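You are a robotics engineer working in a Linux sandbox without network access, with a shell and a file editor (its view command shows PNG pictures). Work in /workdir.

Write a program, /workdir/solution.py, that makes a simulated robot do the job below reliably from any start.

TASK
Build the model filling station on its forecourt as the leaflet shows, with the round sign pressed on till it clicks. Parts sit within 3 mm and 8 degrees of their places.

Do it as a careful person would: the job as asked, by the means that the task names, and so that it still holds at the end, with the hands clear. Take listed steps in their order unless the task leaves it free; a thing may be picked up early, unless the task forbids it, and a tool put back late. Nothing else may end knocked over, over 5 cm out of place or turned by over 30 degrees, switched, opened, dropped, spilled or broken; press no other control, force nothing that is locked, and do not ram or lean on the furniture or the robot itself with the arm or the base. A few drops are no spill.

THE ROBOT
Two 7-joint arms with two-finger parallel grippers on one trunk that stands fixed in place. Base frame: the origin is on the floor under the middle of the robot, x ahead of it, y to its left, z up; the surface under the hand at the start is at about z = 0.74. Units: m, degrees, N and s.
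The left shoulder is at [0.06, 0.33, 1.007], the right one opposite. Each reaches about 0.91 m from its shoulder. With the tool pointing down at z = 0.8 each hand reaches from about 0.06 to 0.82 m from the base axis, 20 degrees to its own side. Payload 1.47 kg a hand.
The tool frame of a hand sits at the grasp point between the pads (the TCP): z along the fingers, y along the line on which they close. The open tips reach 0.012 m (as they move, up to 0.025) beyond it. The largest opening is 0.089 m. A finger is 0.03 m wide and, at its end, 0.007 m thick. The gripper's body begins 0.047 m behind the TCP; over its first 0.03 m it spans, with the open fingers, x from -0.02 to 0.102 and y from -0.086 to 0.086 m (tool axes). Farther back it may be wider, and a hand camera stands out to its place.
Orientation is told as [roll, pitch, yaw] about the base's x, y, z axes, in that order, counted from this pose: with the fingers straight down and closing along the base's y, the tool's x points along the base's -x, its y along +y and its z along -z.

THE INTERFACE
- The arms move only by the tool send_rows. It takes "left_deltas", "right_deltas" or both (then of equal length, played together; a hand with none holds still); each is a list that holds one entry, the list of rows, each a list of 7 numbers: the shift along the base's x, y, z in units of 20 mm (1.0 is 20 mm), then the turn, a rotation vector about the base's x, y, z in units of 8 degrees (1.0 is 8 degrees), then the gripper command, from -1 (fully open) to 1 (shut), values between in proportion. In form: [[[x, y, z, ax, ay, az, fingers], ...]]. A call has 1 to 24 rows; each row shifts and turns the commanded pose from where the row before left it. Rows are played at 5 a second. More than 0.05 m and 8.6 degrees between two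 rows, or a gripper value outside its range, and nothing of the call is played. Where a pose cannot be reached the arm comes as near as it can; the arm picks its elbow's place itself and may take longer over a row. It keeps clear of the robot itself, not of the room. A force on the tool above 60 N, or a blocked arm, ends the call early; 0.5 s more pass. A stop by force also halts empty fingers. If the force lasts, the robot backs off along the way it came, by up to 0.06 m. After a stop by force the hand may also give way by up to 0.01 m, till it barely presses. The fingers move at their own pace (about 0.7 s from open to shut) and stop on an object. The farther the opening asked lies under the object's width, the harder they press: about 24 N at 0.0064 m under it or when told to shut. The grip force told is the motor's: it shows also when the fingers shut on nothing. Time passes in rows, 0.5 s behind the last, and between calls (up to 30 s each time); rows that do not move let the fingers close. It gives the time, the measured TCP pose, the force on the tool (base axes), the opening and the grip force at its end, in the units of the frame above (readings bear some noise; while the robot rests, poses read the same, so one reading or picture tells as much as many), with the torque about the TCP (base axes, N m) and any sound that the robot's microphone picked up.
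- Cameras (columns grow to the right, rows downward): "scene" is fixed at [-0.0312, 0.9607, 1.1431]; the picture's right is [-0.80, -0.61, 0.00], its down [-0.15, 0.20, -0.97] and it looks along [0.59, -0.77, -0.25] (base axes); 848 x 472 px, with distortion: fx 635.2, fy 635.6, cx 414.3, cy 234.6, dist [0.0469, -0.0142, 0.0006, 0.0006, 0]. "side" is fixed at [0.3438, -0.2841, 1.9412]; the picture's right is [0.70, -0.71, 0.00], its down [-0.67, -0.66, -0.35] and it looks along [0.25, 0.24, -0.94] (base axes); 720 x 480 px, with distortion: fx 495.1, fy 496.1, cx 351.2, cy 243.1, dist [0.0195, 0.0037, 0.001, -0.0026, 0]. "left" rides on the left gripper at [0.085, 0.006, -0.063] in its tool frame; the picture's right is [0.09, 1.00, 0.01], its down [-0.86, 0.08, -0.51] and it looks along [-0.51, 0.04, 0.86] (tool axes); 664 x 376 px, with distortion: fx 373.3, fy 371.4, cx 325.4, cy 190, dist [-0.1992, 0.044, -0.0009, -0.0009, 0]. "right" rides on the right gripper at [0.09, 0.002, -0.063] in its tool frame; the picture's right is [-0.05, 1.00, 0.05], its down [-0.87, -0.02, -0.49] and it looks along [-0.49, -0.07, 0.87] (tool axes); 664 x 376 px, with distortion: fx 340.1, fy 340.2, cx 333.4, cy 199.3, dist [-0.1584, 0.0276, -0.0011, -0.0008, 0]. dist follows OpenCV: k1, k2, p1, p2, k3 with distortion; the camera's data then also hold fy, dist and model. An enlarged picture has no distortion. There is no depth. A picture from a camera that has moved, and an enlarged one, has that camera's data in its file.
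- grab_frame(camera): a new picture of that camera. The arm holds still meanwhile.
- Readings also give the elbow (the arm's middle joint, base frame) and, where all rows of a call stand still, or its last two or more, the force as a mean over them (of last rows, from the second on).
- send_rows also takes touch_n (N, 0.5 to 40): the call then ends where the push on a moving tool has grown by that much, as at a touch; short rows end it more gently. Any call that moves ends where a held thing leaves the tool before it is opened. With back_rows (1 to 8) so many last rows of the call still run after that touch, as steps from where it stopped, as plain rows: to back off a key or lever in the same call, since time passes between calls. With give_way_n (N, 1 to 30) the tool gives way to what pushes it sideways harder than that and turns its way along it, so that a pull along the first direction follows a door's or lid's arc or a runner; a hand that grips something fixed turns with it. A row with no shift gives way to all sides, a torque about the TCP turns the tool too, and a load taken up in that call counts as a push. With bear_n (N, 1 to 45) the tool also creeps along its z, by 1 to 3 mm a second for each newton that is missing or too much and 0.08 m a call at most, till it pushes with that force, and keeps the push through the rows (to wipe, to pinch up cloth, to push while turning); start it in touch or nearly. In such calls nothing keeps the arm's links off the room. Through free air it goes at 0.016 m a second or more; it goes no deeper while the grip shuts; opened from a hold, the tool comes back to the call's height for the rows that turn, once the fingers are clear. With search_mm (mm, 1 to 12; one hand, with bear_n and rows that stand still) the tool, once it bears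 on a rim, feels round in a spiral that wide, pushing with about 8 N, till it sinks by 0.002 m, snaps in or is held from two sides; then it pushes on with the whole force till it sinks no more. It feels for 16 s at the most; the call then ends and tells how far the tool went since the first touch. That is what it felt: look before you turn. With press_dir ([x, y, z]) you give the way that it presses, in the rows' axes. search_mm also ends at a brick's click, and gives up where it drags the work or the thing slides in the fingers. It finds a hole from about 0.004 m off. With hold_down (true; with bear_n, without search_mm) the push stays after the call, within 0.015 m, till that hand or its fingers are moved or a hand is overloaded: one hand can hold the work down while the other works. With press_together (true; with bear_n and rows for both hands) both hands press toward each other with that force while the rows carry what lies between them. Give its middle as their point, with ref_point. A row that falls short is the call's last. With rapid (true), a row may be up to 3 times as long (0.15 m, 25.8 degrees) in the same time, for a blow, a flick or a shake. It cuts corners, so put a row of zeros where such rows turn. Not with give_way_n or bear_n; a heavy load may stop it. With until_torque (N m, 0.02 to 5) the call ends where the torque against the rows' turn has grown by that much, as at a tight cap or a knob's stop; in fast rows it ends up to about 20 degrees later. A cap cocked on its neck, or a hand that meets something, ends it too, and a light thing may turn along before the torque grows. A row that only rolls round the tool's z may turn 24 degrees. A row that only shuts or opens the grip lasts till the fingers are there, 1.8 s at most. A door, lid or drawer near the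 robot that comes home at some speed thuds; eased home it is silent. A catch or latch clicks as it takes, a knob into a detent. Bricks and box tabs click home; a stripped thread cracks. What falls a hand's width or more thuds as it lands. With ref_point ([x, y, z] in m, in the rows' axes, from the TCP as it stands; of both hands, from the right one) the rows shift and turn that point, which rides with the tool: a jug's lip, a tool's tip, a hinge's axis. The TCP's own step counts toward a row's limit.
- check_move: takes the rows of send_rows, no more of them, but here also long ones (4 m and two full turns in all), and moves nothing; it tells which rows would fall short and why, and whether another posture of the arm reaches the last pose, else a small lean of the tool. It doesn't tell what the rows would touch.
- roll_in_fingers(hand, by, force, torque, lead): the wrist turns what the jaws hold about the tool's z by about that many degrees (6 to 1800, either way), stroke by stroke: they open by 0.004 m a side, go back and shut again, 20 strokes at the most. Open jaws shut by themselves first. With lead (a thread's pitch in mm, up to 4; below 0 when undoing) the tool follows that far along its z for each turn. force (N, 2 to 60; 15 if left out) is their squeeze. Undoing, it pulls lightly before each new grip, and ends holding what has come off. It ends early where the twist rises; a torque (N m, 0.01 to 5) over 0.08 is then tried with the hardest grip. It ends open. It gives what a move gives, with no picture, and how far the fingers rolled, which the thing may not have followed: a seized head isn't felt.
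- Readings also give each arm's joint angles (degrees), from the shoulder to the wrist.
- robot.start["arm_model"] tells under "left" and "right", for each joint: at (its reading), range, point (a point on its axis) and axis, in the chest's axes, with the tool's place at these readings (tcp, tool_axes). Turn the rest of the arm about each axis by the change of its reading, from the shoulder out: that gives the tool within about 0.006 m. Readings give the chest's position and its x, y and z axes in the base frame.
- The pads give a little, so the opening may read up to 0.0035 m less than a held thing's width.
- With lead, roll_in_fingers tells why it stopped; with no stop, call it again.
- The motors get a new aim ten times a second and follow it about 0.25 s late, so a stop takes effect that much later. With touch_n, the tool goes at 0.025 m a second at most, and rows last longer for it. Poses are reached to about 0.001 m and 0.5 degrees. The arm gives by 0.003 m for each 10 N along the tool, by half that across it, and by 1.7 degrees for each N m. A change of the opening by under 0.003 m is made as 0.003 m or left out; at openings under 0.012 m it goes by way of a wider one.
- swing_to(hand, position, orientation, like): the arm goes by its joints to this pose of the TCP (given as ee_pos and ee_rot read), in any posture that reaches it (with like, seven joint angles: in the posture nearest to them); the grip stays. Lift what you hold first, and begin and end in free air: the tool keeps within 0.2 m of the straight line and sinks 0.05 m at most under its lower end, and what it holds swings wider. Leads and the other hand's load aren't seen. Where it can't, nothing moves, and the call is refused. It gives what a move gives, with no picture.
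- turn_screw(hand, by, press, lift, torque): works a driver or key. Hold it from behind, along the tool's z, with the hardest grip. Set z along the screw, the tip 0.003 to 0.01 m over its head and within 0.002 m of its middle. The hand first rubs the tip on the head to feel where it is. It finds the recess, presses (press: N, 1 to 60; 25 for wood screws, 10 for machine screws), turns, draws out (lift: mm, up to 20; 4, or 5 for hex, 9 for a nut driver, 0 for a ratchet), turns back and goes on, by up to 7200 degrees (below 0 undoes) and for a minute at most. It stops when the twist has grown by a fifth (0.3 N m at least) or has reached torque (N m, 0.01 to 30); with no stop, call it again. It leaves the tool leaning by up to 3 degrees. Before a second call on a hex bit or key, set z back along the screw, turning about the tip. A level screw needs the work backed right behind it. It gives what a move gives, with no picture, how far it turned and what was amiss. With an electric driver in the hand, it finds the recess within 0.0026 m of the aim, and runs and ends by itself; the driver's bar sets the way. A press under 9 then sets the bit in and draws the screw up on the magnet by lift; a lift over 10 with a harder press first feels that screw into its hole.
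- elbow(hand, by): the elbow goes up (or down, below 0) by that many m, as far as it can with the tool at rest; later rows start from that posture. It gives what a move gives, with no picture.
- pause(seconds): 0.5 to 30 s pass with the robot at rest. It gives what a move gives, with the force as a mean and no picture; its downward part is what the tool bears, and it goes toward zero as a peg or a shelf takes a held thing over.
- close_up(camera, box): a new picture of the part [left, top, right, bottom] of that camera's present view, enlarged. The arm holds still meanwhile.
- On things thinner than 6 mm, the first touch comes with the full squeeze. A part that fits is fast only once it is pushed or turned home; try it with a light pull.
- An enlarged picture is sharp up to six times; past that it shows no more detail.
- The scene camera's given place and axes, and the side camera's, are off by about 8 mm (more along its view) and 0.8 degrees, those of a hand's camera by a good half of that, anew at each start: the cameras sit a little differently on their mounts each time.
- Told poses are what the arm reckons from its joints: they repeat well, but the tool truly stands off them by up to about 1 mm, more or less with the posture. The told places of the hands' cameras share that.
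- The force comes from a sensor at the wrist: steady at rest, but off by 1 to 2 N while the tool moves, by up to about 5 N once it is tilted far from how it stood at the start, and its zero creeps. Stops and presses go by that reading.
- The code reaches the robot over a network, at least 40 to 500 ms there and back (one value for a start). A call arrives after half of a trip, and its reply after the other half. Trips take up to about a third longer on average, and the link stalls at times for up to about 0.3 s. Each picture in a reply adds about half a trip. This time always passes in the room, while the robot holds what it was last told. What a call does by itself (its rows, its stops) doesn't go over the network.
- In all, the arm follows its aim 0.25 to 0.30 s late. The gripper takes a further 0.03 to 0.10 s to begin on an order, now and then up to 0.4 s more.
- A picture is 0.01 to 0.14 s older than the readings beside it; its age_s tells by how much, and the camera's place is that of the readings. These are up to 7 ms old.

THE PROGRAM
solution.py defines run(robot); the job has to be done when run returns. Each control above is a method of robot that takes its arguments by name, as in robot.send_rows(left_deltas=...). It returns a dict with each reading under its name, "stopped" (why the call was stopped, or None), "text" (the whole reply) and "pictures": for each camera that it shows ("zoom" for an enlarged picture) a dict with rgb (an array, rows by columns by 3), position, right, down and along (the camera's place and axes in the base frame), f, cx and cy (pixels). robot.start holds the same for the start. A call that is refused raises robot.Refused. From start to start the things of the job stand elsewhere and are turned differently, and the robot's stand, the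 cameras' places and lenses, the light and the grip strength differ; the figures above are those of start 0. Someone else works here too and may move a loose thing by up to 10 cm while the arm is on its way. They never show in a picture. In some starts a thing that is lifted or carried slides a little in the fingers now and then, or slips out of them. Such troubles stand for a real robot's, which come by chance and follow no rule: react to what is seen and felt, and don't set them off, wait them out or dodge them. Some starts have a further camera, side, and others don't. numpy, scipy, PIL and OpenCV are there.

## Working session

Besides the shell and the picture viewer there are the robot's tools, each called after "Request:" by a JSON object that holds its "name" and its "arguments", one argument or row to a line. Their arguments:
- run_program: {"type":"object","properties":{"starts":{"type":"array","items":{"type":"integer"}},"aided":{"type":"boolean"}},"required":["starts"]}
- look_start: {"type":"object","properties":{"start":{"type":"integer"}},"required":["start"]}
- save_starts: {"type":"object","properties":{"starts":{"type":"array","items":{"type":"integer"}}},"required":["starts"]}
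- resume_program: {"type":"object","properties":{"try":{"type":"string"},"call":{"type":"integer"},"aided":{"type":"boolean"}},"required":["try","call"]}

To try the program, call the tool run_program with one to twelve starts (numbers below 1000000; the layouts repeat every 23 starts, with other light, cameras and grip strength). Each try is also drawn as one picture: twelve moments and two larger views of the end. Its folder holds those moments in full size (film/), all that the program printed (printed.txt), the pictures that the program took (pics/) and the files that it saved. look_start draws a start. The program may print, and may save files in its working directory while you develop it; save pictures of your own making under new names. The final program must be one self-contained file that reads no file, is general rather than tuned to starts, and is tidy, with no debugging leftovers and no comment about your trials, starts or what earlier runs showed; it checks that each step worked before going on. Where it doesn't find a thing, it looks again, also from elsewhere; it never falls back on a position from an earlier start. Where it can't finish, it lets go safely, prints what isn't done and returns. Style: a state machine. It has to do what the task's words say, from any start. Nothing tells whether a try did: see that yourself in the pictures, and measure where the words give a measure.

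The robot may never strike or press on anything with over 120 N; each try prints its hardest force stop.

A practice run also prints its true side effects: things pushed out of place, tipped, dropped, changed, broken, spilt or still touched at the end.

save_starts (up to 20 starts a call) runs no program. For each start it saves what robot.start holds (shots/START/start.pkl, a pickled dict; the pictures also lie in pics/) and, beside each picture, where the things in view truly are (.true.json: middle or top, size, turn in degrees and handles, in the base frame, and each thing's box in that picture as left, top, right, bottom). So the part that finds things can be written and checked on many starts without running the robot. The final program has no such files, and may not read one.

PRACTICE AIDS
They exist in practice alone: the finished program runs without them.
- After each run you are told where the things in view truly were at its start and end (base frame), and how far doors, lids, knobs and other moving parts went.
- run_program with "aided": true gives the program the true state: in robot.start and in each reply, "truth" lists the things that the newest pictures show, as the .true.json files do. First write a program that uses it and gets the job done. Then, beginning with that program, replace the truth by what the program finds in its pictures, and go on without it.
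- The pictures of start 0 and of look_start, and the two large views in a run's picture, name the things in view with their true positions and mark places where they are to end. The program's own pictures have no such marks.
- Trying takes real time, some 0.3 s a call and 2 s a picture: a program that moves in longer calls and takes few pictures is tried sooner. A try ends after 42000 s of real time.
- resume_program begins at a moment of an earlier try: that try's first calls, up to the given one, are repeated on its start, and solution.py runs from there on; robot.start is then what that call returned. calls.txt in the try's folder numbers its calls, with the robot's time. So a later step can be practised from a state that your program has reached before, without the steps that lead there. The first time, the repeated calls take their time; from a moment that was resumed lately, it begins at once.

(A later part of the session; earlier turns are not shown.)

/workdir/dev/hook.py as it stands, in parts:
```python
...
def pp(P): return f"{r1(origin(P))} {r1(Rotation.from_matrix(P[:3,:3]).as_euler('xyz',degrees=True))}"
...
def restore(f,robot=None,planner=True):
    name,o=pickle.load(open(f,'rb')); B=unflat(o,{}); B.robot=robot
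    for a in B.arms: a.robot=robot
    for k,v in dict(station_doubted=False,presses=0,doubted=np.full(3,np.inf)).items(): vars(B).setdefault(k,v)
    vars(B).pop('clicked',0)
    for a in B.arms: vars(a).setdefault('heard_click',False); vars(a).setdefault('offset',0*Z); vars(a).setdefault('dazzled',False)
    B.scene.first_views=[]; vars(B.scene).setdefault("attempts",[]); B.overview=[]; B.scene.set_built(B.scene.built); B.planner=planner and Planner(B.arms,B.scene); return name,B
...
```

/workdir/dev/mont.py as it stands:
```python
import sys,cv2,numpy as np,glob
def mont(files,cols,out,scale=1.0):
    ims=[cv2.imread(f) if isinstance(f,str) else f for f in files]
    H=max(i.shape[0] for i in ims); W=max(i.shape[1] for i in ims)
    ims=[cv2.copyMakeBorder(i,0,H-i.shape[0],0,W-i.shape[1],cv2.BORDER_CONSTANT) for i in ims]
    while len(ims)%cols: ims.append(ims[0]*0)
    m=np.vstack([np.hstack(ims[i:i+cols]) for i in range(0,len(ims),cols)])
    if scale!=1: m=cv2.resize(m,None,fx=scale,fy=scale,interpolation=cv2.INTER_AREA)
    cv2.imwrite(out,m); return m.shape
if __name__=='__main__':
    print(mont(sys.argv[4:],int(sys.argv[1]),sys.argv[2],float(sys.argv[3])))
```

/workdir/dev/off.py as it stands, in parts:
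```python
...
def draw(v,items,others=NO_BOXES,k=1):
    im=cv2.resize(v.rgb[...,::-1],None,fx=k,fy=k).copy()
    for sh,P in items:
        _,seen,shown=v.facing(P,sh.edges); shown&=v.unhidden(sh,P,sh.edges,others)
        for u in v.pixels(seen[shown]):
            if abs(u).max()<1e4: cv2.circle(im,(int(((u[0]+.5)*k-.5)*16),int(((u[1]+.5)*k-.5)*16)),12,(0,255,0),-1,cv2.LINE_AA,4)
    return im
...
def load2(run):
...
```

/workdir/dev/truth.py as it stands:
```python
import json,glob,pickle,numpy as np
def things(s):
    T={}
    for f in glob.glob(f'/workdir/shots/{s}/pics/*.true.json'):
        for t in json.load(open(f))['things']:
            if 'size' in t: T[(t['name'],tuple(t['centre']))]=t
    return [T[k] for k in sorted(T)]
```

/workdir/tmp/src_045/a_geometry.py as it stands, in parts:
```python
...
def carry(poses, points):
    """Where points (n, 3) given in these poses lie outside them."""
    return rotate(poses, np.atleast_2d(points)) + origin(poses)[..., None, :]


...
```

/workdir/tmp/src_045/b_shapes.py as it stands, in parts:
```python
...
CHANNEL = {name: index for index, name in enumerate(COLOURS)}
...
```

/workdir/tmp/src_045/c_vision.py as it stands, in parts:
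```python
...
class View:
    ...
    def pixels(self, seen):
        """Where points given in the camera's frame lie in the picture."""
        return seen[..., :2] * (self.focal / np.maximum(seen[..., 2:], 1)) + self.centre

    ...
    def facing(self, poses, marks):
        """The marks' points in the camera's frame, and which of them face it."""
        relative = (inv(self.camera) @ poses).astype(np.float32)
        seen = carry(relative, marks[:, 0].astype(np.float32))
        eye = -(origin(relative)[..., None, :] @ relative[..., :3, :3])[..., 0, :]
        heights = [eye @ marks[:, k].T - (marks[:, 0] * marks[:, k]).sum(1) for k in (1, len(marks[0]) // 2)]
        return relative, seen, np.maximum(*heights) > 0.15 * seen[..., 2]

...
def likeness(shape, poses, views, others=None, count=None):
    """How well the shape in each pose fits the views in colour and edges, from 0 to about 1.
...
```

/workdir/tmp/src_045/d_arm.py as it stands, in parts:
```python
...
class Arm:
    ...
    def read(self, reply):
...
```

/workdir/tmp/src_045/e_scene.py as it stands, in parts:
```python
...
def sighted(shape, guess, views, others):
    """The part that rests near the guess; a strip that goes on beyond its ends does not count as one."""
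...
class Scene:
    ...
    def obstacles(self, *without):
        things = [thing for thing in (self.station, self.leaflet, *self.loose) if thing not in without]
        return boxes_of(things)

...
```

View /workdir/runs/046_start1022/film.png

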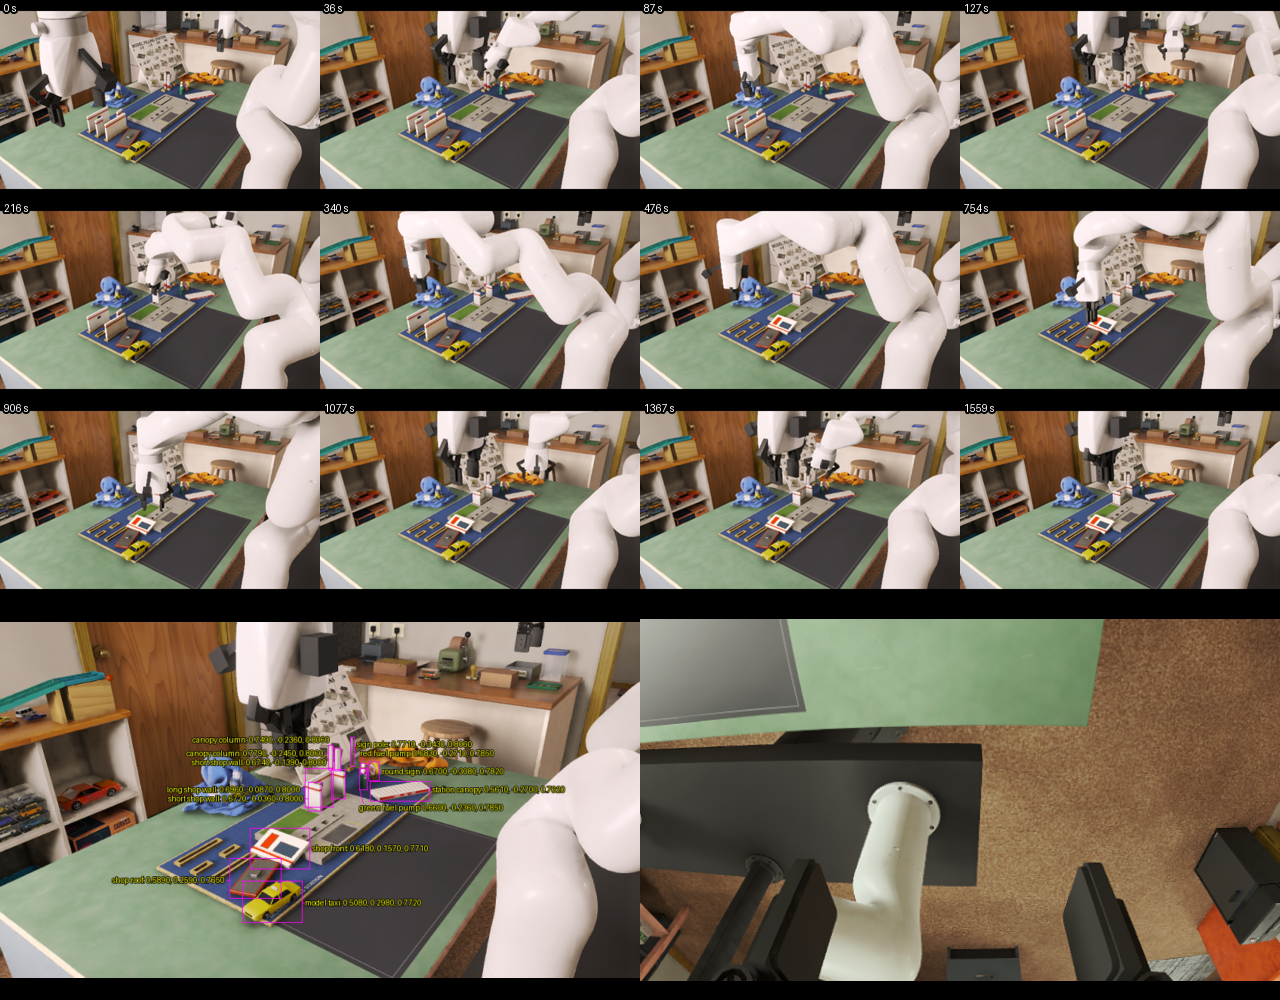

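```bash
cd /workdir && cat src/c_vision.py
```

```text
# ---------------------------------------------------------------------------- vision

RANDOM = np.random.default_rng(0)


def camera_pose(picture):
    return frame(picture["position"], [picture["right"], picture["down"], picture["along"]])


def features(rgb):
    """For each pixel: how well it fits each colour, then the doubled direction of its edge."""
    def within(value, low, high, soft):
        return np.clip(np.minimum(value - low, high - value) / soft + 0.5, 0, 1)

    hue, saturation, brightness = cv2.split(cv2.cvtColor(rgb / 255, cv2.COLOR_RGB2HSV))
    layers = [within((hue - middle + 180) % 360 - 180, -spread, spread, 10)
              * within(saturation, *saturations, 0.16) * within(brightness, *brightnesses, 0.12)
              for middle, spread, saturations, brightnesses in COLOURS.values()]
    layers[CHANNEL["steel"]] *= 1 - within(hue, 80, 190, 10) * within(saturation, 0.2, 2, 0.1)  # not the green table
    layers[CHANNEL["steel"]] *= 1 - layers[CHANNEL["board"]]
    smooth = np.sqrt(cv2.GaussianBlur(rgb, (0, 0), 0.7) + 10)
    across, down = (cv2.Sobel(smooth, -1, *order, scale=1 / 8) for order in ((1, 0), (0, 1)))
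    strength = (across ** 2 + down ** 2).sum(-1) + 0.08
    for doubled in (down ** 2 - across ** 2, -2 * across * down):
        layers.append(cv2.GaussianBlur(doubled.sum(-1) / strength, (0, 0), 1.5))
    return np.float16(cv2.GaussianBlur(np.stack(layers, axis=-1), (0, 0), 0.6))


def balancing(whites):
    """The gains that make these pixels colourless."""
    white = np.median(whites, axis=0)
    return white.mean() / white


class View:
    """A picture from a hand's camera of things at about this depth."""

    def __init__(self, picture, arm, depth):
        self.arm, self.told = arm, camera_pose(picture)
        self.focal, self.centre = picture["f"], np.array([picture["cx"], picture["cy"]])
        self.rgb = picture["rgb"]
        self.glare = (self.rgb.min(-1) > 240).mean()
        palest = self.rgb[self.rgb.min(-1) >= np.percentile(self.rgb.min(-1), 90)]
        rgb = np.float32(self.rgb * (balancing(palest) if arm.gains is None else arm.gains))
        self.size = np.array(rgb.shape[1::-1])
        self.image = cv2.GaussianBlur(255 * (rgb / 255) ** 1.6, (0, 0), 0.8)
        self.hand = arm.tool @ finger_boxes(arm.width)
        self.shrink = min(1.0, depth / self.focal / 0.6)
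        self.features = features(cv2.resize(rgb, None, fx=self.shrink, fy=self.shrink,
                                            interpolation=cv2.INTER_AREA))
        self.free = np.zeros(self.features.shape[:2], np.uint8)
        self.free[1:-1, 1:-1] = 1
        for piece in carry(inv(self.camera) @ self.hand, CUBE):
            if piece[:, 2].min() > 15:
                cv2.fillConvexPoly(self.free, cv2.convexHull(np.int32(self.pixels(piece) * self.shrink)), 0)

    @property
    def camera(self):
        return pose(self.arm.offset) @ self.told @ self.arm.correction

    def pixels(self, seen):
        """Where points given in the camera's frame lie in the picture."""
        return seen[..., :2] * (self.focal / np.maximum(seen[..., 2:], 1)) + self.centre

    def cells(self, seen):
        """Row and column of the features at these points; outside the picture, of its rim."""
        cell = ((self.pixels(seen) + 0.5) * self.shrink).astype(np.int32)
        return cell[..., 1].clip(0, self.free.shape[0] - 1), cell[..., 0].clip(0, self.free.shape[1] - 1)

    def facing(self, poses, marks):
        """The marks' points in the camera's frame, and which of them face it."""
        relative = (inv(self.camera) @ poses).astype(np.float32)
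        seen = carry(relative, marks[:, 0].astype(np.float32))
        eye = -(origin(relative)[..., None, :] @ relative[..., :3, :3])[..., 0, :]
        heights = [eye @ marks[:, k].T - (marks[:, 0] * marks[:, k]).sum(1) for k in (1, len(marks[0]) // 2)]
        return relative, seen, np.maximum(*heights) > 0.15 * seen[..., 2]

    def unhidden(self, shape, place, marks, others):
        blockers = np.concatenate([place @ shape.solids @ np.diag([0.97, 0.97, 0.97, 1]), others, self.hand])
        return ~hidden(origin(self.camera), carry(place, marks[:, 0] + 0.3 * marks[:, 1]), blockers)


def colour_share(views, points, colours):
    """For each point, the mean fit of the views to one of the colours, and how many views show it."""
    fit, count = 0, 0
    for view in views:
        cell = view.cells(carry(inv(view.camera), points))
        fit = fit + view.free[cell] * np.float32(view.features[cell][:, colours]).max(1)
        count = count + view.free[cell]
    return fit / np.maximum(count, 1), count


def likeness(shape, poses, views, others=None, count=None):
    """How well the shape in each pose fits the views in colour and edges, from 0 to about 1.

    With other boxes given, the poses lie near the first, and what is hidden there is left out.
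    """
    spots, edges = shape.spots[:count], shape.edges[:count]
    colour, colour_weight, edge, edge_weight = np.zeros((4, len(poses)))
    for view in views:
        _, seen, shown = view.facing(poses, spots)
        cell = view.cells(seen)
        shown = shown * view.free[cell] * shape.weights[:count]
        if others is not None:
            shown *= view.unhidden(shape, poses[0], spots, others)
        colour += (shown * view.features[(*cell, shape.channels[:count])]).sum(1)
        colour_weight += shown.sum(1)

        relative, seen, shown = view.facing(poses, edges)
        cell = view.cells(seen)
        shown = shown * view.free[cell]
        if others is not None:
            shown *= view.unhidden(shape, poses[0], edges, others)
        along = rotate(relative, edges[:, 3].astype(np.float32))
        a, b = (along[..., k] * seen[..., 2] - seen[..., k] * along[..., 2] for k in (0, 1))
        agreement = view.features[(*cell, -2)] * (a * a - b * b) + view.features[(*cell, -1)] * 2 * a * b
        edge += (shown * agreement / (a * a + b * b + 100)).sum(1)
        edge_weight += shown.sum(1)
    colour /= colour_weight + 0.75 * shape.sample * shape.weights[:count].sum()
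    return colour ** 1.5 * (0.1 + 1.4 * edge / (edge_weight + 1.25 * shape.sample * len(edges)))


def prominence(shape, place, views, others):
    """How well a plain bar stands out from both sides and keeps its colour all along, from 0 to 1."""
    half_x, half_y, length = shape.corners.max(0)
    axis = carry(place, np.outer(np.linspace(0.15, 0.9, 16) * length, Z))
    colours = [np.zeros((0, 3, 3))]
    for view in views:
        aside = unit(np.cross(place[:3, 2], axis[0] - origin(view.camera)))
        reach = np.abs(aside @ place[:3, :2]) @ [half_x, half_y] + 2.5
        seen = carry(inv(view.camera), axis[:, None] + np.outer([0, -reach, reach], aside))
        shown = view.free[view.cells(seen)].all(1) & ~hidden(origin(view.camera), axis, others)
        colours.append(np.log(cv2.remap(view.image, np.float32(view.pixels(seen)), None, cv2.INTER_LINEAR) + 5)[shown])
    colours = np.concatenate(colours)
    contrast = (norm(colours[:, 1:] - colours[:, :1], axis=-1).min(1) / 0.4).clip(max=1)
    greyness = (3 - np.ptp(colours[:, 0], axis=1) / 0.5).clip(0, 1)
    return contrast @ greyness / (len(colours) + 3)


def varied(place, steps, pivot):
    """The place shifted along the pivot's axes and turned about them."""
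    return pivot @ pose(steps[..., :3], steps[..., 3:]) @ inv(pivot) @ place


def match_edges(shape, place, view, reach, others):
    """Points of the shape's edges, each with the plane through the camera and the edge seen near it."""
    relative, seen, shown = view.facing(place, shape.edges)
    pixels = view.pixels(seen)
    shown &= ((pixels > 5) & (pixels < view.size - 5)).all(1) & view.unhidden(shape, place, shape.edges, others)
    if not shown.any():
        return np.zeros((2, 0, 3))
    edges, seen, pixels = shape.edges[shown], seen[shown], pixels[shown]
    along = unit(view.pixels(seen + rotate(relative, edges[:, 3])) - pixels)
    across = along[:, ::-1] * [-1, 1]
    span = np.maximum(2.0, reach * view.focal / seen[:, 2:])
    offsets = np.arange(-np.ceil(span.max()) - 1.5, np.ceil(span.max()) + 2, 0.5)
    profiles = np.mean([
        cv2.remap(view.image, np.float32((pixels + slide * along)[:, None] + offsets[:, None] * across[:, None]),
                  None, cv2.INTER_LINEAR, borderMode=cv2.BORDER_REPLICATE) for slide in (-2, 0, 2)], axis=0)
    slope = norm(profiles[:, 2:] - profiles[:, :-2], axis=2)
    before, here, after, offsets = slope[:, :-2], slope[:, 1:-1], slope[:, 2:], offsets[2:-2]
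    peaks = (here >= after) & (here > before) & (here > 2.5) & (np.abs(offsets) < span)
    best = np.arange(len(edges)), (peaks * np.sqrt(here) * np.exp(-(offsets / span) ** 2)).argmax(1)
    offset = offsets[best[1]] + (before - after)[best] / np.minimum(4 * (before + after - 2 * here)[best], -1e-6)
    planes = np.c_[across, (((view.centre - pixels) * across).sum(1) - offset) / view.focal]
    return np.array([edges[:, 0], unit(planes)])[:, peaks[best]]


def misfits(place, cameras, matches):
    return np.concatenate([(carry(inv(camera) @ place, points) * planes).sum(1)
                           for camera, (points, planes) in zip(cameras, matches)])


def least_errors(errors, unknowns, slack, tolerance):
    """Robust least squares for unknowns that should stay within their slack of zero."""
    stiffness = 1 / np.square(slack)
    for _ in range(4):
        error = errors(unknowns)
        slopes = np.array([errors(unknowns + nudge) - error for nudge in 1e-3 * np.eye(len(slack))]) / 1e-3
        weighted = slopes * 1000 / (len(error) + 30) / (1 + (error / tolerance) ** 2)
        unknowns = unknowns - np.linalg.solve(weighted @ slopes.T + np.diag(stiffness),
                                              weighted @ error + stiffness * unknowns)
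    return unknowns


def locate(shape, guess, views, slack, others, pivot=None):
    """How well the shape fits the views within about the slack of the guess, and where.

    Ever smaller random steps find its colours, then its edges are laid on those in the pictures.
    """
    pivot = pose(carry(guess, shape.middle)[0]) if pivot is None else pivot
    step, cameras = np.zeros(6), [view.camera for view in views]
    for scale in (1, 0.7, 0.5, 0.35, 0.25, 0.17, 0.12):
        steps = step + RANDOM.normal(size=(160, 6)) * slack * RANDOM.integers(0, 3, (160, 6)) * scale / 2
        steps[0] = step
        scores = likeness(shape, varied(guess, steps, pivot), views, others, 200)
        step = steps[np.argmax(scores / (1 + 0.005 * np.square(steps / slack).sum(1)))]
    for reach in (2.0, 1.2, 0.7, 0.5):
        matches = [match_edges(shape, varied(guess, step, pivot), view, reach, others) for view in views]
        step = least_errors(lambda step: misfits(varied(guess, step, pivot), cameras, matches),
                            step, slack, 0.35 * reach)
    place = varied(guess, step, pivot)
    return likeness(shape, place[None], views, others)[0], place


def reconcile(items, views):
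    """Places of several things that fit all views at once, if only the first camera is where it is told to be.

    Each item is a shape, a close guess at its place, its slack, what may hide it and its pivot.
    """
    shapes, guesses, slacks, blockers, pivots = zip(*items)
    count, later = len(items), len(views) - 1
    starts = np.array([*guesses, *(view.camera for view in views[1:])])
    pivots = np.array([*pivots, *later * [pivots[0]]])
    slack = np.concatenate([*slacks, later * [1.5, 1.5, 1.5, 0.3, 0.3, 0.3]])

    def moved(steps):
        poses = varied(starts, steps.reshape(-1, 6), pivots)
        return poses[:count], [views[0].camera, *poses[count:]]

    def errors(steps):
        places, cameras = moved(steps)
        return np.concatenate([misfits(place, cameras, found) for place, found in zip(places, matches)])

    steps = np.zeros(len(slack))
    for reach in (2.0, 1.5, 1.0, 0.7, 0.5):
        places, cameras = moved(steps)
        matches = [[match_edges(shape, view.camera @ inv(camera) @ place, view, reach, others)
                    for view, camera in zip(views, cameras)] for shape, place, others in zip(shapes, places, blockers)]
        steps = least_errors(errors, steps, slack, 0.35 * reach)
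    return moved(steps)[0]


def sightings(shape, place, views, others):
    """How many of the views would show a good part of the shape."""
    count = 0
    for view in views:
        _, seen, facing = view.facing(place, shape.spots)
        shown = facing * view.free[view.cells(seen)] * view.unhidden(shape, place, shape.spots, others)
        count += shown @ shape.weights > 0.4 * (facing @ shape.weights)
    return count


def likeliest(shape, poses, views, count, keep):
    """Indices of the poses that fit best, judged by so many of the shape's marks."""
    scores = np.zeros(len(poses))
    shown = np.transpose([view.free[view.cells(carry(inv(view.camera) @ poses, shape.middle))][:, 0] for view in views])
    kinds = shown @ 2 ** np.arange(len(views))
    for kind in set(kinds) - {0}:
        alike = np.nonzero(kinds == kind)[0]
        for batch in np.array_split(alike, len(alike) * count // 60000 + 1):
            scores[batch] = likeness(shape, poses[batch], list(itertools.compress(views, shown[batch[0]])), count=count)
    return np.argsort(-scores)[:keep]


def layings(shape, up, views, ground, others, pitch):
    """Poses of the shape at rest on the ground points, where its middle part fits the views."""
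    rest = shape.resting(up)
    marks, upward = carry(rest, shape.spots[:, 0]), rotate(rest, shape.spots[:, 1])[:, 2] > 0.3
    top = np.argmin(np.where(upward, norm(marks - 100 * Z, axis=1), np.inf))
    palette = [CHANNEL["bright"] if channel == CHANNEL["white"] else channel for channel in set(shape.channels[upward])]
    share, count = colour_share(views, ground + marks[top, 2] * Z, palette)
    ground = ground[(share > 0.25) & (count >= min(2, len(views)))]
    ground = ground[clearance(pose(ground + marks[top, 2] * Z)[:, None], others, 1.0) > 0]
    period = 360 / len(shape.twins) if abs(up[2]) == 1 else 360
    coarse = (pose(ground)[:, None] @ spin(Z, np.arange(0, period, 30))).reshape(-1, 4, 4)
    coarse = coarse[likeliest(shape.core(rest), coarse @ rest, views, 14, 1500)]
    fine = int(np.ceil(norm(carry(rest, shape.corners)[:, :2], axis=1).max() / 3 / pitch))
    return (coarse[:, None] @ spin(Z, np.linspace(-15, 15, 2 * fine + 1)[1::2]) @ rest).reshape(-1, 4, 4)


def search(shape, views, ground, ups, others, pitch=3.0):
    """The few likeliest places of the shape, resting with one of these sides up on the ground points."""
    trials = np.concatenate([layings(shape, up, views, ground, others, pitch) for up in ups])
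    for count, keep in ((30, 2000), (150, 1200)):
        trials = trials[likeliest(shape, trials, views, count, keep)]
    trials = trials[clearance(trials[:, None] @ shape.solids, others, 1.0) > -4]
    places = []
    while len(trials) and len(places) < 5:
        places.append(trials[0])
        distance = norm(carry(trials, shape.middle) - carry(trials[0], shape.middle), axis=-1)[:, 0]
        angle = apart(trials[:, None], trials[0] @ shape.twins)[1].min(1)
        trials = trials[(distance > 4 * pitch) | (angle > 40)]
    return places
```

View /workdir/runs/046_start1024/film.png

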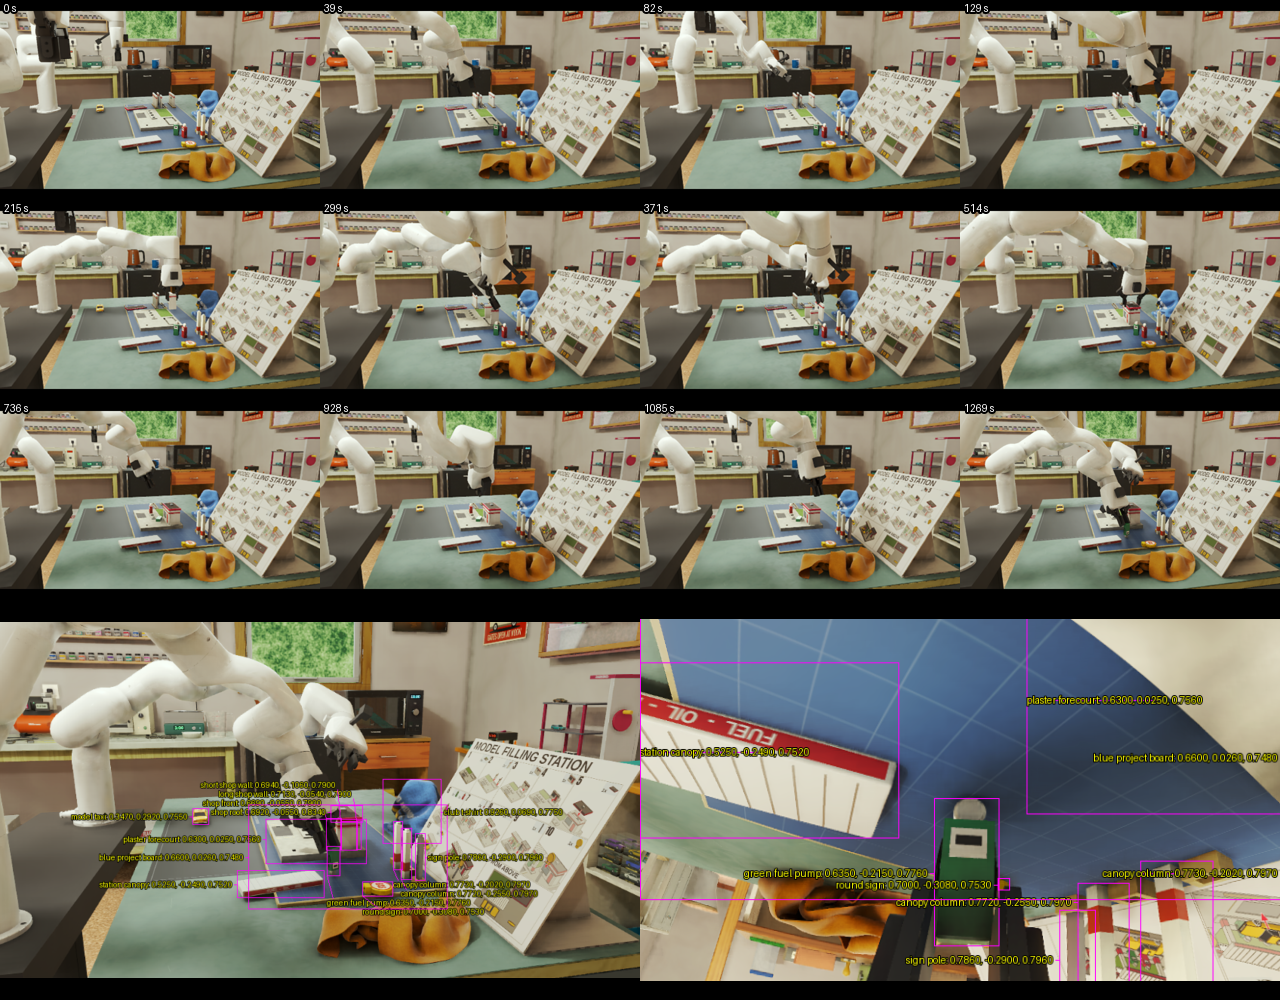

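```bash
cd /workdir && grep -n -E "^(==|!!)|PLAN|review|green pump" runs/046_start1024/log.txt | awk '/PLAN green/{f=1} f' | grep -v "locate green" | cut -c1-170 | head -90; cat dev/ov.py; cat dev/show.py; cat dev/st.py; cat dev/off.py
```

```text
514:   PLAN green pump right w14.0 tilt 0/0 [-0.0, 0.0, 49.0] [180.0, 0.0, 0.0] 
515:== approach call 333 real 1017
521:== take call 337 real 1024
527:== bring call 342 real 1034
532:!! Trouble('stopped (right hand): the held thing left the tool; the commanded pose is now the measured one')
533:== recover call 346 real 1047
538:== survey call 350 real 1053
580:   review 18s missing ['green pump'] 
587:   review 36s missing [] 
594:     green pump 0.55 [628.4, -55.7, 768.6] [88.5, 0.4, 156.6]
597:== choose call 390 real 1184
604:   review 1s missing [] 
608:     green pump 0.65 [628.6, -55.8, 768.6] [89.1, 0.6, 156.7]
609:!! Trouble('there is no way to bring the green pump to its place')
610:== recover call 396 real 1218
613:== survey call 398 real 1223
656:   review 8s missing [] 
661:     green pump 0.64 [628.6, -55.7, 769.1] [89.0, 0.8, 156.4] 
665:== choose call 439 real 1307
673:   review 2s missing [] 
678:     green pump 0.49 [628.3, -55.8, 768.2] [88.4, 0.8, 156.2]
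679:!! Trouble('there is no way to bring the green pump to its place')
680:== recover call 446 real 1331
683:== survey call 448 real 1338
727:   review 16s missing [] 
732:     green pump 0.58 [628.4, -55.8, 768.6] [88.8, 0.5, 156.4] 
737:== choose call 490 real 1427
745:   review 1s missing [] 
749:     green pump 0.62 [628.5, -55.9, 768.9] [89.5, 0.9, 156.7]
750:!! Trouble('there is no way to bring the green pump to its place')
751:== recover call 497 real 1460
754:== survey call 499 real 1465
796:   review 18s missing [] 
801:     green pump 0.53 [628.5, -55.8, 768.6] [88.5, 0.2, 156.5] 
806:== choose call 539 real 1561
814:   review 4s missing [] 
818:     green pump 0.28 [802.5, -268.4, 746.9] [-0.2, -0.3, 134.0]
819:!! Trouble('there is no way to bring the green pump to its place')
820:== recover call 546 real 1598
823:== survey call 548 real 1605
864:   review 16s missing ['green pump'] 
871:   review 34s missing [] 
878:     green pump 0.29 [646.6, -13.7, 770.1] [91.6, -0.7, -23.4]
881:== choose call 587 real 1731
889:   review 2s missing [] 
893:     green pump 0.30 [645.1, -17.2, 769.8] [91.0, -0.1, -23.5]
894:   PLAN green pump right w20.0 tilt 61/30 [-0.0, 22.0, 56.1] [180.0, 30.0, 90.0] STAGE
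895:== approach call 594 real 1771
902:== take call 599 real 1784
908:== bring call 604 real 1794
915:== aim call 610 real 1808
933:!! Trouble('the green pump is not to be seen in the hand')
934:== recover call 614 real 1817
936:== retry call 615 real 1820
937:== aim call 615 real 1820
954:!! Trouble('the green pump is not to be seen in the hand')
955:== recover call 618 real 1824
957:== retry call 619 real 1826
958:== aim call 619 real 1826
975:!! Trouble('the green pump is not to be seen in the hand')
976:== recover call 622 real 1830
978:== retry call 623 real 1832
979:== bring call 623 real 1833
985:== aim call 628 real 1848
1004:== bring call 632 real 1861
1009:!! Trouble("stopped in row 4 (right hand): the force on the tool changed by as much as was asked; the commanded pose now lies on the row's line, as far along as the 
1010:== recover call 636 real 1876
1012:== retry call 637 real 1878
1013:== aim call 637 real 1878
1032:== bring call 641 real 1890
1037:!! Trouble("stopped in row 4 (right hand): the force on the tool changed by as much as was asked; the commanded pose now lies on the row's line, as far along as the 
1038:== recover call 645 real 1905
1040:== retry call 646 real 1906
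1041:== aim call 646 real 1906
1060:== bring call 650 real 1919
1065:!! Trouble("stopped in row 4 (right hand): the force on the tool changed by as much as was asked; the commanded pose now lies on the row's line, as far along as the 
1066:== recover call 654 real 1933
1068:== retry call 655 real 1934
1069:== aim call 655 real 1935
1088:== bring call 659 real 1946
1093:!! Trouble("stopped in row 4 (right hand): the force on the tool changed by as much as was asked; the commanded pose now lies on the row's line, as far along as the 
1094:== recover call 663 real 1961
1096:== retry call 664 real 1963
1097:== aim call 664 real 1963
1115:!! Trouble('the green pump is not to be seen in the hand')
1116:== recover call 668 real 1975
"""ov.py run:start cols scale pic-indices... : overlays of the locate calls -> tmp/m.png"""
import sys; A=sys.argv[1:]
exec(open('/workdir/dev/simscene.py').read())
r,s=A[0].split(':'); V,S,tr,calls,start=load2(f'{int(r):03d}_start{s}')
def station(built):
    sh=forecourt()
    for st in STEPS[:len(built)]: sh.join(st.shape,st.goal,all(st.lead))
    return sh.finished()
ims=[]
for n in map(int,A[3:]):
    v=V[n]; items={}; told=v.told; im=None
    for c in calls:
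        for k,t in c[4]:
            if k==n and (c[1] not in items or c[8]>items[c[1]][8]+.06): items[c[1]]=c+(t,)
    im=v.rgb[...,::-1].copy()
    for name,c in items.items():
        v.told=c[10]; sh=station(c[2]) if name=='forecourt' else SH[name]; P=c[9]
        _,seen,shown=v.facing(P,sh.edges); shown&=v.unhidden(sh,P,sh.edges,c[6])
        for u in v.pixels(seen[shown]):
            if abs(u).max()<1e4: cv2.circle(im,(int(u[0]*16),int(u[1]*16)),16,(255,0,255) if name=='forecourt' else (0,255,0),-1,cv2.LINE_AA,4)
    cv2.putText(im,str(n),(5,22),0,.8,(0,255,255),2); ims.append(im)
print(mont(ims,int(A[1]),'/workdir/tmp/m.png',float(A[2])))
"""show.py run[_startS] cols scale indices|tags -> tmp/m.png"""
import sys,pickle,glob; sys.path.insert(0,'/workdir/dev')
from mont import mont
import cv2
r=sys.argv[1].split(':')
d=glob.glob(f'/workdir/runs/{int(r[0]):03d}_'+('start'+r[1] if len(r)>1 else '*'))[0]
S=pickle.load(open(d+'/shots.pkl','rb'))
if isinstance(S,tuple): S=S[0]
if len(sys.argv)==2: print(' '.join(f"{i}:{s['tag']}" for i,s in enumerate(S))); sys.exit()
sel=[]
for a in sys.argv[4:]:
    sel+=[int(a)] if a.lstrip('-').isdigit() else [i for i,s in enumerate(S) if a in s['tag']]
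ims=[]
for i in sel:
    im=S[i]['rgb']; im=(im if im.ndim==3 else cv2.imdecode(im,1))[...,::-1].copy(); cv2.putText(im,str(i),(5,22),0,.8,(0,255,255),2); ims.append(im)
print(mont(ims,int(sys.argv[2]),'/workdir/tmp/m.png',float(sys.argv[3])))
"""state(run,start,call) -> name, Builder (offline)"""
import sys,os,glob,re,time
sys.path.insert(0,'/workdir/dev')
exec(open('/workdir/dev/simscene.py').read())
_h=open('/workdir/dev/hook.py').read()
exec(_h[_h.index('def unflat'):_h.index('for _n in STATES')])
def state(run,start,call): return restore(f'/workdir/runs/{run:03d}_start{start}/st/{call}.pkl')
"""offline helpers"""
import sys,glob,pickle,time,types; sys.path.insert(0,'/workdir/dev')
exec(''.join(open(f).read() for f in sorted(glob.glob('/workdir/src/*.py'))))
from truth import things
from mont import mont
np.set_printoptions(suppress=True,linewidth=200)
def load(run,gains=None):
    S,tr=pickle.load(open(run+'/shots.pkl','rb'))[:2]
    arms={h:types.SimpleNamespace(correction=np.eye(4),side=h,gains=np.array(gains or [1,1,1.])) for h in('left','right')}; V=[]
    for s in S:
        a=arms[s['side']]; a.tool=s['tool']; a.width=s['width']
        v=View(s,a,s.get('depth',(s['position'][2]*1000-770)/-s['along'][2])); v.tag=s['tag']; v.rgb=s['rgb']; V.append(v)
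    return V,tr,arms
def draw(v,items,others=NO_BOXES,k=1):
    im=cv2.resize(v.rgb[...,::-1],None,fx=k,fy=k).copy()
    for sh,P in items:
        _,seen,shown=v.facing(P,sh.edges); shown&=v.unhidden(sh,P,sh.edges,others)
        for u in v.pixels(seen[shown]):
            if abs(u).max()<1e4: cv2.circle(im,(int(((u[0]+.5)*k-.5)*16),int(((u[1]+.5)*k-.5)*16)),12,(0,255,0),-1,cv2.LINE_AA,4)
    return im
def pp(P): return f"{np.round(origin(P),1)} {np.round(Rotation.from_matrix(P[:3,:3]).as_euler('xyz',degrees=True),1)}"
def grid2(x,y,z,p): return np.stack(np.meshgrid(np.arange(*x,p),np.arange(*y,p),[z]),-1).reshape(-1,3).astype(float)
TN={'short wall':'short shop wall','long wall':'long shop wall','shop front':'shop front','roof':'shop roof','red pump':'red fuel pump','green pump':'green fuel pump','column':'canopy column','canopy':'station canopy','pole':'sign pole','sign':'round sign','taxi':'model taxi'}
def err(sh,P,tr):
    c=carry(P,sh.middle)[0]; T=[t for t in tr if t['name']==TN[sh.name]]
    if not T: return 'notruth'
    t=min(T,key=lambda t:norm(np.array(t['centre'])*1000-c)); yaw=np.degrees(np.arctan2(P[1,0],P[0,0])); per=360/len(sh.twins)
    if sh.name=='sign': per=180
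    d=c-np.array(t['centre'])*1000; a=(yaw+90*(sh.name=='short wall')-t['yaw']+per/2)%per-per/2
    return ('ok ' if norm(d)<3.5 and abs(a)<5 else 'BAD')+f"{np.round(d,1)} {a:.0f} t{t['tilt']}"

GAINS={0:[205,187,171],10:[210,197,179],13:[196,192,175],19:[194,182,170],2:[216,193,177],9:[189,181,178]}
GAINS={k:list(np.mean(v)/np.array(v)) for k,v in GAINS.items()}

def load2(run):
    S,tr,calls,start=pickle.load(open(glob.glob('/workdir/runs/'+run)[0]+'/shots.pkl','rb'))
    for s in S:
        if s['rgb'].ndim<3: s['rgb']=cv2.imdecode(s['rgb'],1)
    class L(dict):
        def __missing__(d,i):
            s=S[i]; a=types.SimpleNamespace(offset=s.get('offset',0*Z),correction=s['correction'],side=s['side'],gains=s['gains'],tool=s['tool'],width=s['width'])
            v=d[i]=View(s,a,s['depth']); v.tag=s['tag']; v.n=i; return v
    return L(),S,tr,calls,start
def trueF(tr):
    f=[t for t in tr if t['name']=='plaster forecourt'][0]; return pose(np.array(f['centre'])*1000+[0,0,6],Z*f['yaw'])
```

```bash
cd /workdir && sed -n '597,603p;806,813p;881,888p' runs/046_start1024/log.txt | grep picture; sed -n '409,417p;582,593p' runs/046_start1022/log.txt | grep picture; cat dev/simscene.py | head -40; ls dev tmp | tr '\n' ' '; df -h /workdir | tail -1
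```

```text
   picture 94 right
   picture 95 right
   picture 96 right
   picture 151 right
   picture 152 right
   picture 153 right
   picture 170 right
   picture 171 right
   picture 172 right
   picture 70 left
   picture 71 left
   picture 72 left
   picture 108 left
   picture 109 left
   picture 110 left
"""truth scenes for offline planning"""
exec(open('/workdir/dev/off.py').read())
SH={s.shape.name:s.shape for s in STEPS}
def true_things(tr):
    out=[]
    for n,sh in SH.items():
        for t in tr:
            if t['name']!=TN[n]: continue
            R=spin(Z,t['yaw']+90*(n=='short wall'))@(spin(X,90) if t['tilt']>45 else BASE)
            out.append(Thing(sh,pose(np.array(t['centre'])*1000)@R@pose(-sh.middle)))
    return out
def truth_scene(s):
    st=pickle.load(open(f'/workdir/shots/{s}/start.pkl','rb')); rob=types.SimpleNamespace(start=st)
    arms=[Arm(rob,h) for h in('left','right')]; tr=things(s); nm={t['name']:t for t in tr}
    if 'plaster forecourt' in nm: f=nm['plaster forecourt']; F=pose(np.array(f['centre'])*1000+[0,0,6],Z*f['yaw'])
    else: return None,None
    sc=Scene.__new__(Scene); sc.station=Thing(forecourt(),F); sc.table=F@pose((0,30,-24)); sc.board=sc.table@box(350,160,(0,8))[None]; sc.leaflet=Thing(leaflet(),F@pose((366,188,-24)))
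    sc.built=[]; sc.clutter=NO_BOXES; sc.loose=true_things(tr)
    return sc,arms
dev: build.py ed.py ev.py exp1.py fitlib.py hook.py lg.sh mc.py mont.py moved.py off.py ov.py pb.py pl.py probe_base.py show.py simscene.py st.py sum.sh truth.py  tmp: a.py c1.py c2.py c_stub.py cal.pkl cal.py cal2.pkl cal2.py clutter_022_start0.pkl clutter_023_start1.pkl clutter_023_start10.pkl clutter_023_start18.pkl clutter_023_start19.pkl clutter_023_start2.pkl clutter_023_start21.pkl clutter_023_start3.pkl clutter_024_start0.pkl clutter_024_start13.pkl clutter_024_start5.pkl cnt.py d1.py dep.py e1.py e1.txt e10.py e2.py e2.txt e3.py e4.py e5.py e6.py e7.py e8.py e9.py ed1.py ex.py fc.pkl gp.py h1.py ho.py ho2.py inh.py k1.py l1.py l2.py leaf.png lf.py m.png m1.png m1.py m2.png mc.out mc.py mc0.txt mc1.txt mc2.txt mc3.txt o1 o1.txt o2 o2.txt orr.py p1.py p2.py p3.py pd.py pe.py ph.py po.py po2.py pt.py pt2.py pt3.py r1.py r2.py rg.py sc.py scene0.png scene1.png side0.png side1.png slips.py src_032 src_036 src_039 src_045 t1.py t10.py t11.py t2.py t3.py t4.py t5.py t6.py t7.py t8.py t9.py taxi.py taxi2.py tb.py true.pkl tx.py v1.py x_probe.py x_taxi.py /dev/vda        252G  7.5G   74G  10% /
```

```bash
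cd /workdir && export OMP_NUM_THREADS=1 && python3 dev/show.py 46:1024 3 0.65 94 95 96 151 152 153 170 171 172 && cp tmp/m.png tmp/m1.png && python3 dev/show.py 46:1022 3 0.65 70 71 72 108 109 110
```

```text
(735, 1295, 3)
(490, 1295, 3)
```

View /workdir/tmp/m1.png

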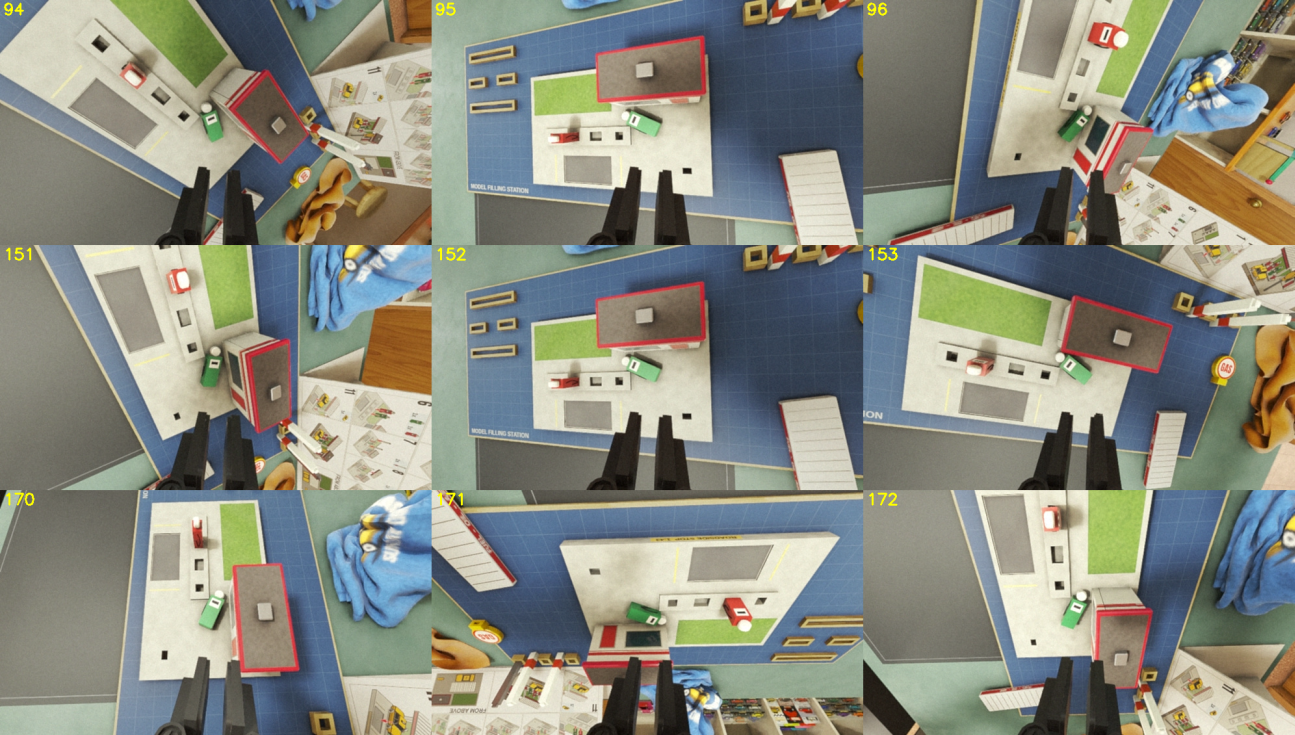

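View /workdir/tmp/m.png

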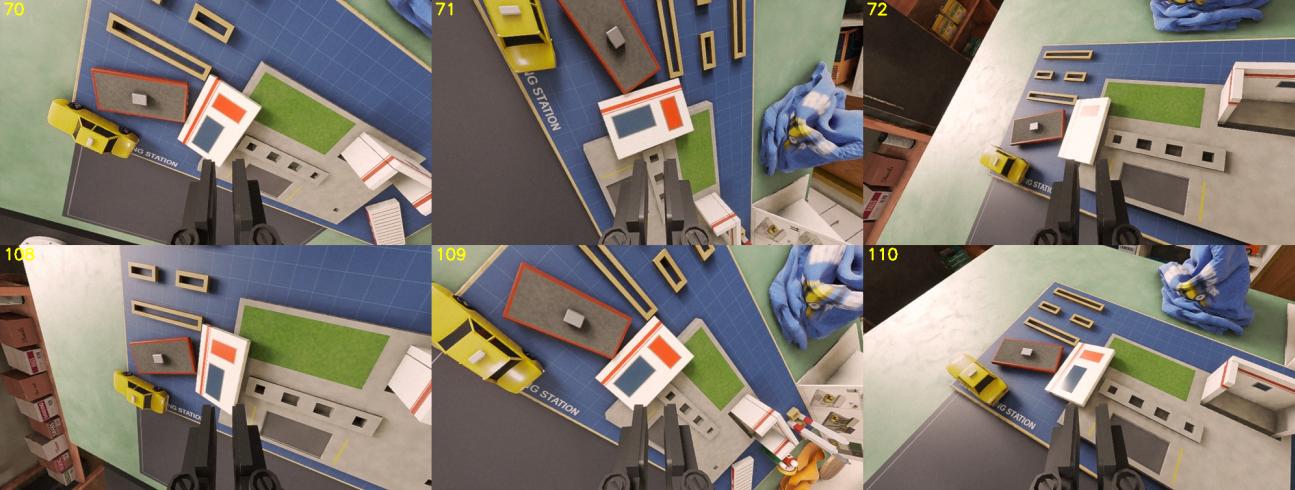

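```bash
cd /workdir && export OMP_NUM_THREADS=1 && cat > tmp/q1.py <<'E'
exec(open('/workdir/dev/st.py').read())
V,S,tr,calls,start=load2('046_start1024')
name,B=restore('/workdir/runs/046_start1024/st/539.pkl',planner=False); sc=B.scene
t=[t for t in sc.loose if t.shape.name=='green pump'][0]
for idx in ([94,95,96],[151,152,153],[170,171,172]):
    views=[V[i] for i in idx]; o=sc.obstacles(t)
    print(idx,[round(likeness(t.shape,t.place[None],[v],o)[0],2) for v in views],[ (round(x.score,2),pp(x.place)) for x in (sighted(t.shape,t.place,views,o) for _ in range(2))])
    for v in views:
        _,seen,shown=v.facing(t.place,t.shape.spots); px=np.int32(v.pixels(seen)); m=shown&(t.shape.channels==CHANNEL['green'])
        rgb=np.float32(v.rgb[px[m,1],px[m,0]]*v.arm.gains)[None]; print('   ',np.median(cv2.cvtColor(rgb/255,cv2.COLOR_RGB2HSV)[0],0).round(2))
ims=[]
for i in (94,95,96,151,152,153):
    v=V[i]; c=v.pixels(carry(inv(v.camera),t.middle))[0].astype(int); im=draw(v,[(t.shape,t.place)],k=4); ims.append(im[(c[1]-45)*4:(c[1]+45)*4,(c[0]-45)*4:(c[0]+45)*4])
mont(ims,3,'/workdir/tmp/m.png',1)
E
python3 tmp/q1.py; cat tmp/slips.py; python3 tmp/slips.py 44 | tail -30
```

```text
[94, 95, 96] [np.float64(0.48), np.float64(0.51), np.float64(0.74)] [(np.float64(0.64), '[628.6 -55.8 768.6] [ 89.    0.5 156.6]'), (np.float64(0.64), '[628.6 -55.8 768.6] [ 89.1   0.5 156.6]')]
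    [115.31   0.34   0.59]
    [134.83   0.32   0.8 ]
    [126.64   0.48   0.29]
[151, 152, 153] [np.float64(0.51), np.float64(0.5), np.float64(0.41)] [(np.float64(0.44), '[628.6 -55.7 769.5] [ 90.5   1.2 156.3]'), (np.float64(0.44), '[628.6 -55.7 769.5] [ 90.4   1.2 156.3]')]
    [122.6    0.34   0.41]
    [133.84   0.32   0.77]
    [130.78   0.33   0.71]
[170, 171, 172] [np.float64(0.34), np.float64(0.5), np.float64(0.48)] [(np.float64(0.51), '[628.6 -55.8 769. ] [ 89.    0.6 157. ]'), (np.float64(0.51), '[628.6 -55.8 769. ] [ 89.    0.6 157.1]')]
    [134.29   0.3    0.79]
    [124.15   0.44   0.45]
    [119.4    0.28   0.75]
import glob,re,collections,sys
T=collections.Counter(); Sl=collections.Counter()
for d in sorted(glob.glob('/workdir/runs/*_start*')):
    n=d.split('/')[-1]
    if int(n[:3])<int(sys.argv[1]): continue
    try: L=open(d+'/log.txt').read().split('\n')
    except Exception: continue
    takes=0; out=[]; part=None; st=None; t0=t=0
    for l in L:
        if 'PLAN' in l: part=l.split()[1]; 
        if l.startswith('== '): st=l.split()[1]
        if l.startswith('== take'): takes+=1; T[part]+=1
        m=re.match(r'   #\d+ t([\d.]+)',l)
        if m:
            tp,t=t,float(m[1])
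            if st=='take': t0=tp
            if 'held thing left' in l: out.append(f'{part}:{st}+{t-t0:.0f}s'); Sl[part]+=1
    if takes>3: print(n[:3],n[9:],takes,*out,end=' | ')
print(); print({k:(Sl[k],T[k]) for k in T})
044 1012 15 | 044 1013 15 column:bring+6s | 044 1014 20 short:take+2s short:take+2s shop:bring+6s roof:take+2s red:bring+7s | 044 1015 14 taxi:bring+5s taxi:bring+10s | 044 1016 17 shop:bring+4s column:bring+10s | 045 1015 13 | 045 1017 14 | 045 1018 13 | 045 1019 14 | 045 1020 13 | 046 1021 14 | 046 1022 7 shop:bring+8s | 046 1023 16 short:bring+7s taxi:bring+6s | 046 1024 8 green:bring+11s | 046 1025 17 shop:bring+5s red:bring+8s canopy:bring+4s | 046 1026 14 | 
{'short': (3, 35), 'long': (0, 17), 'shop': (4, 25), 'roof': (1, 16), 'red': (2, 17), 'green': (1, 17), 'column': (2, 30), 'canopy': (1, 16), 'pole': (0, 15), 'sign': (0, 14), 'taxi': (3, 22)}
```

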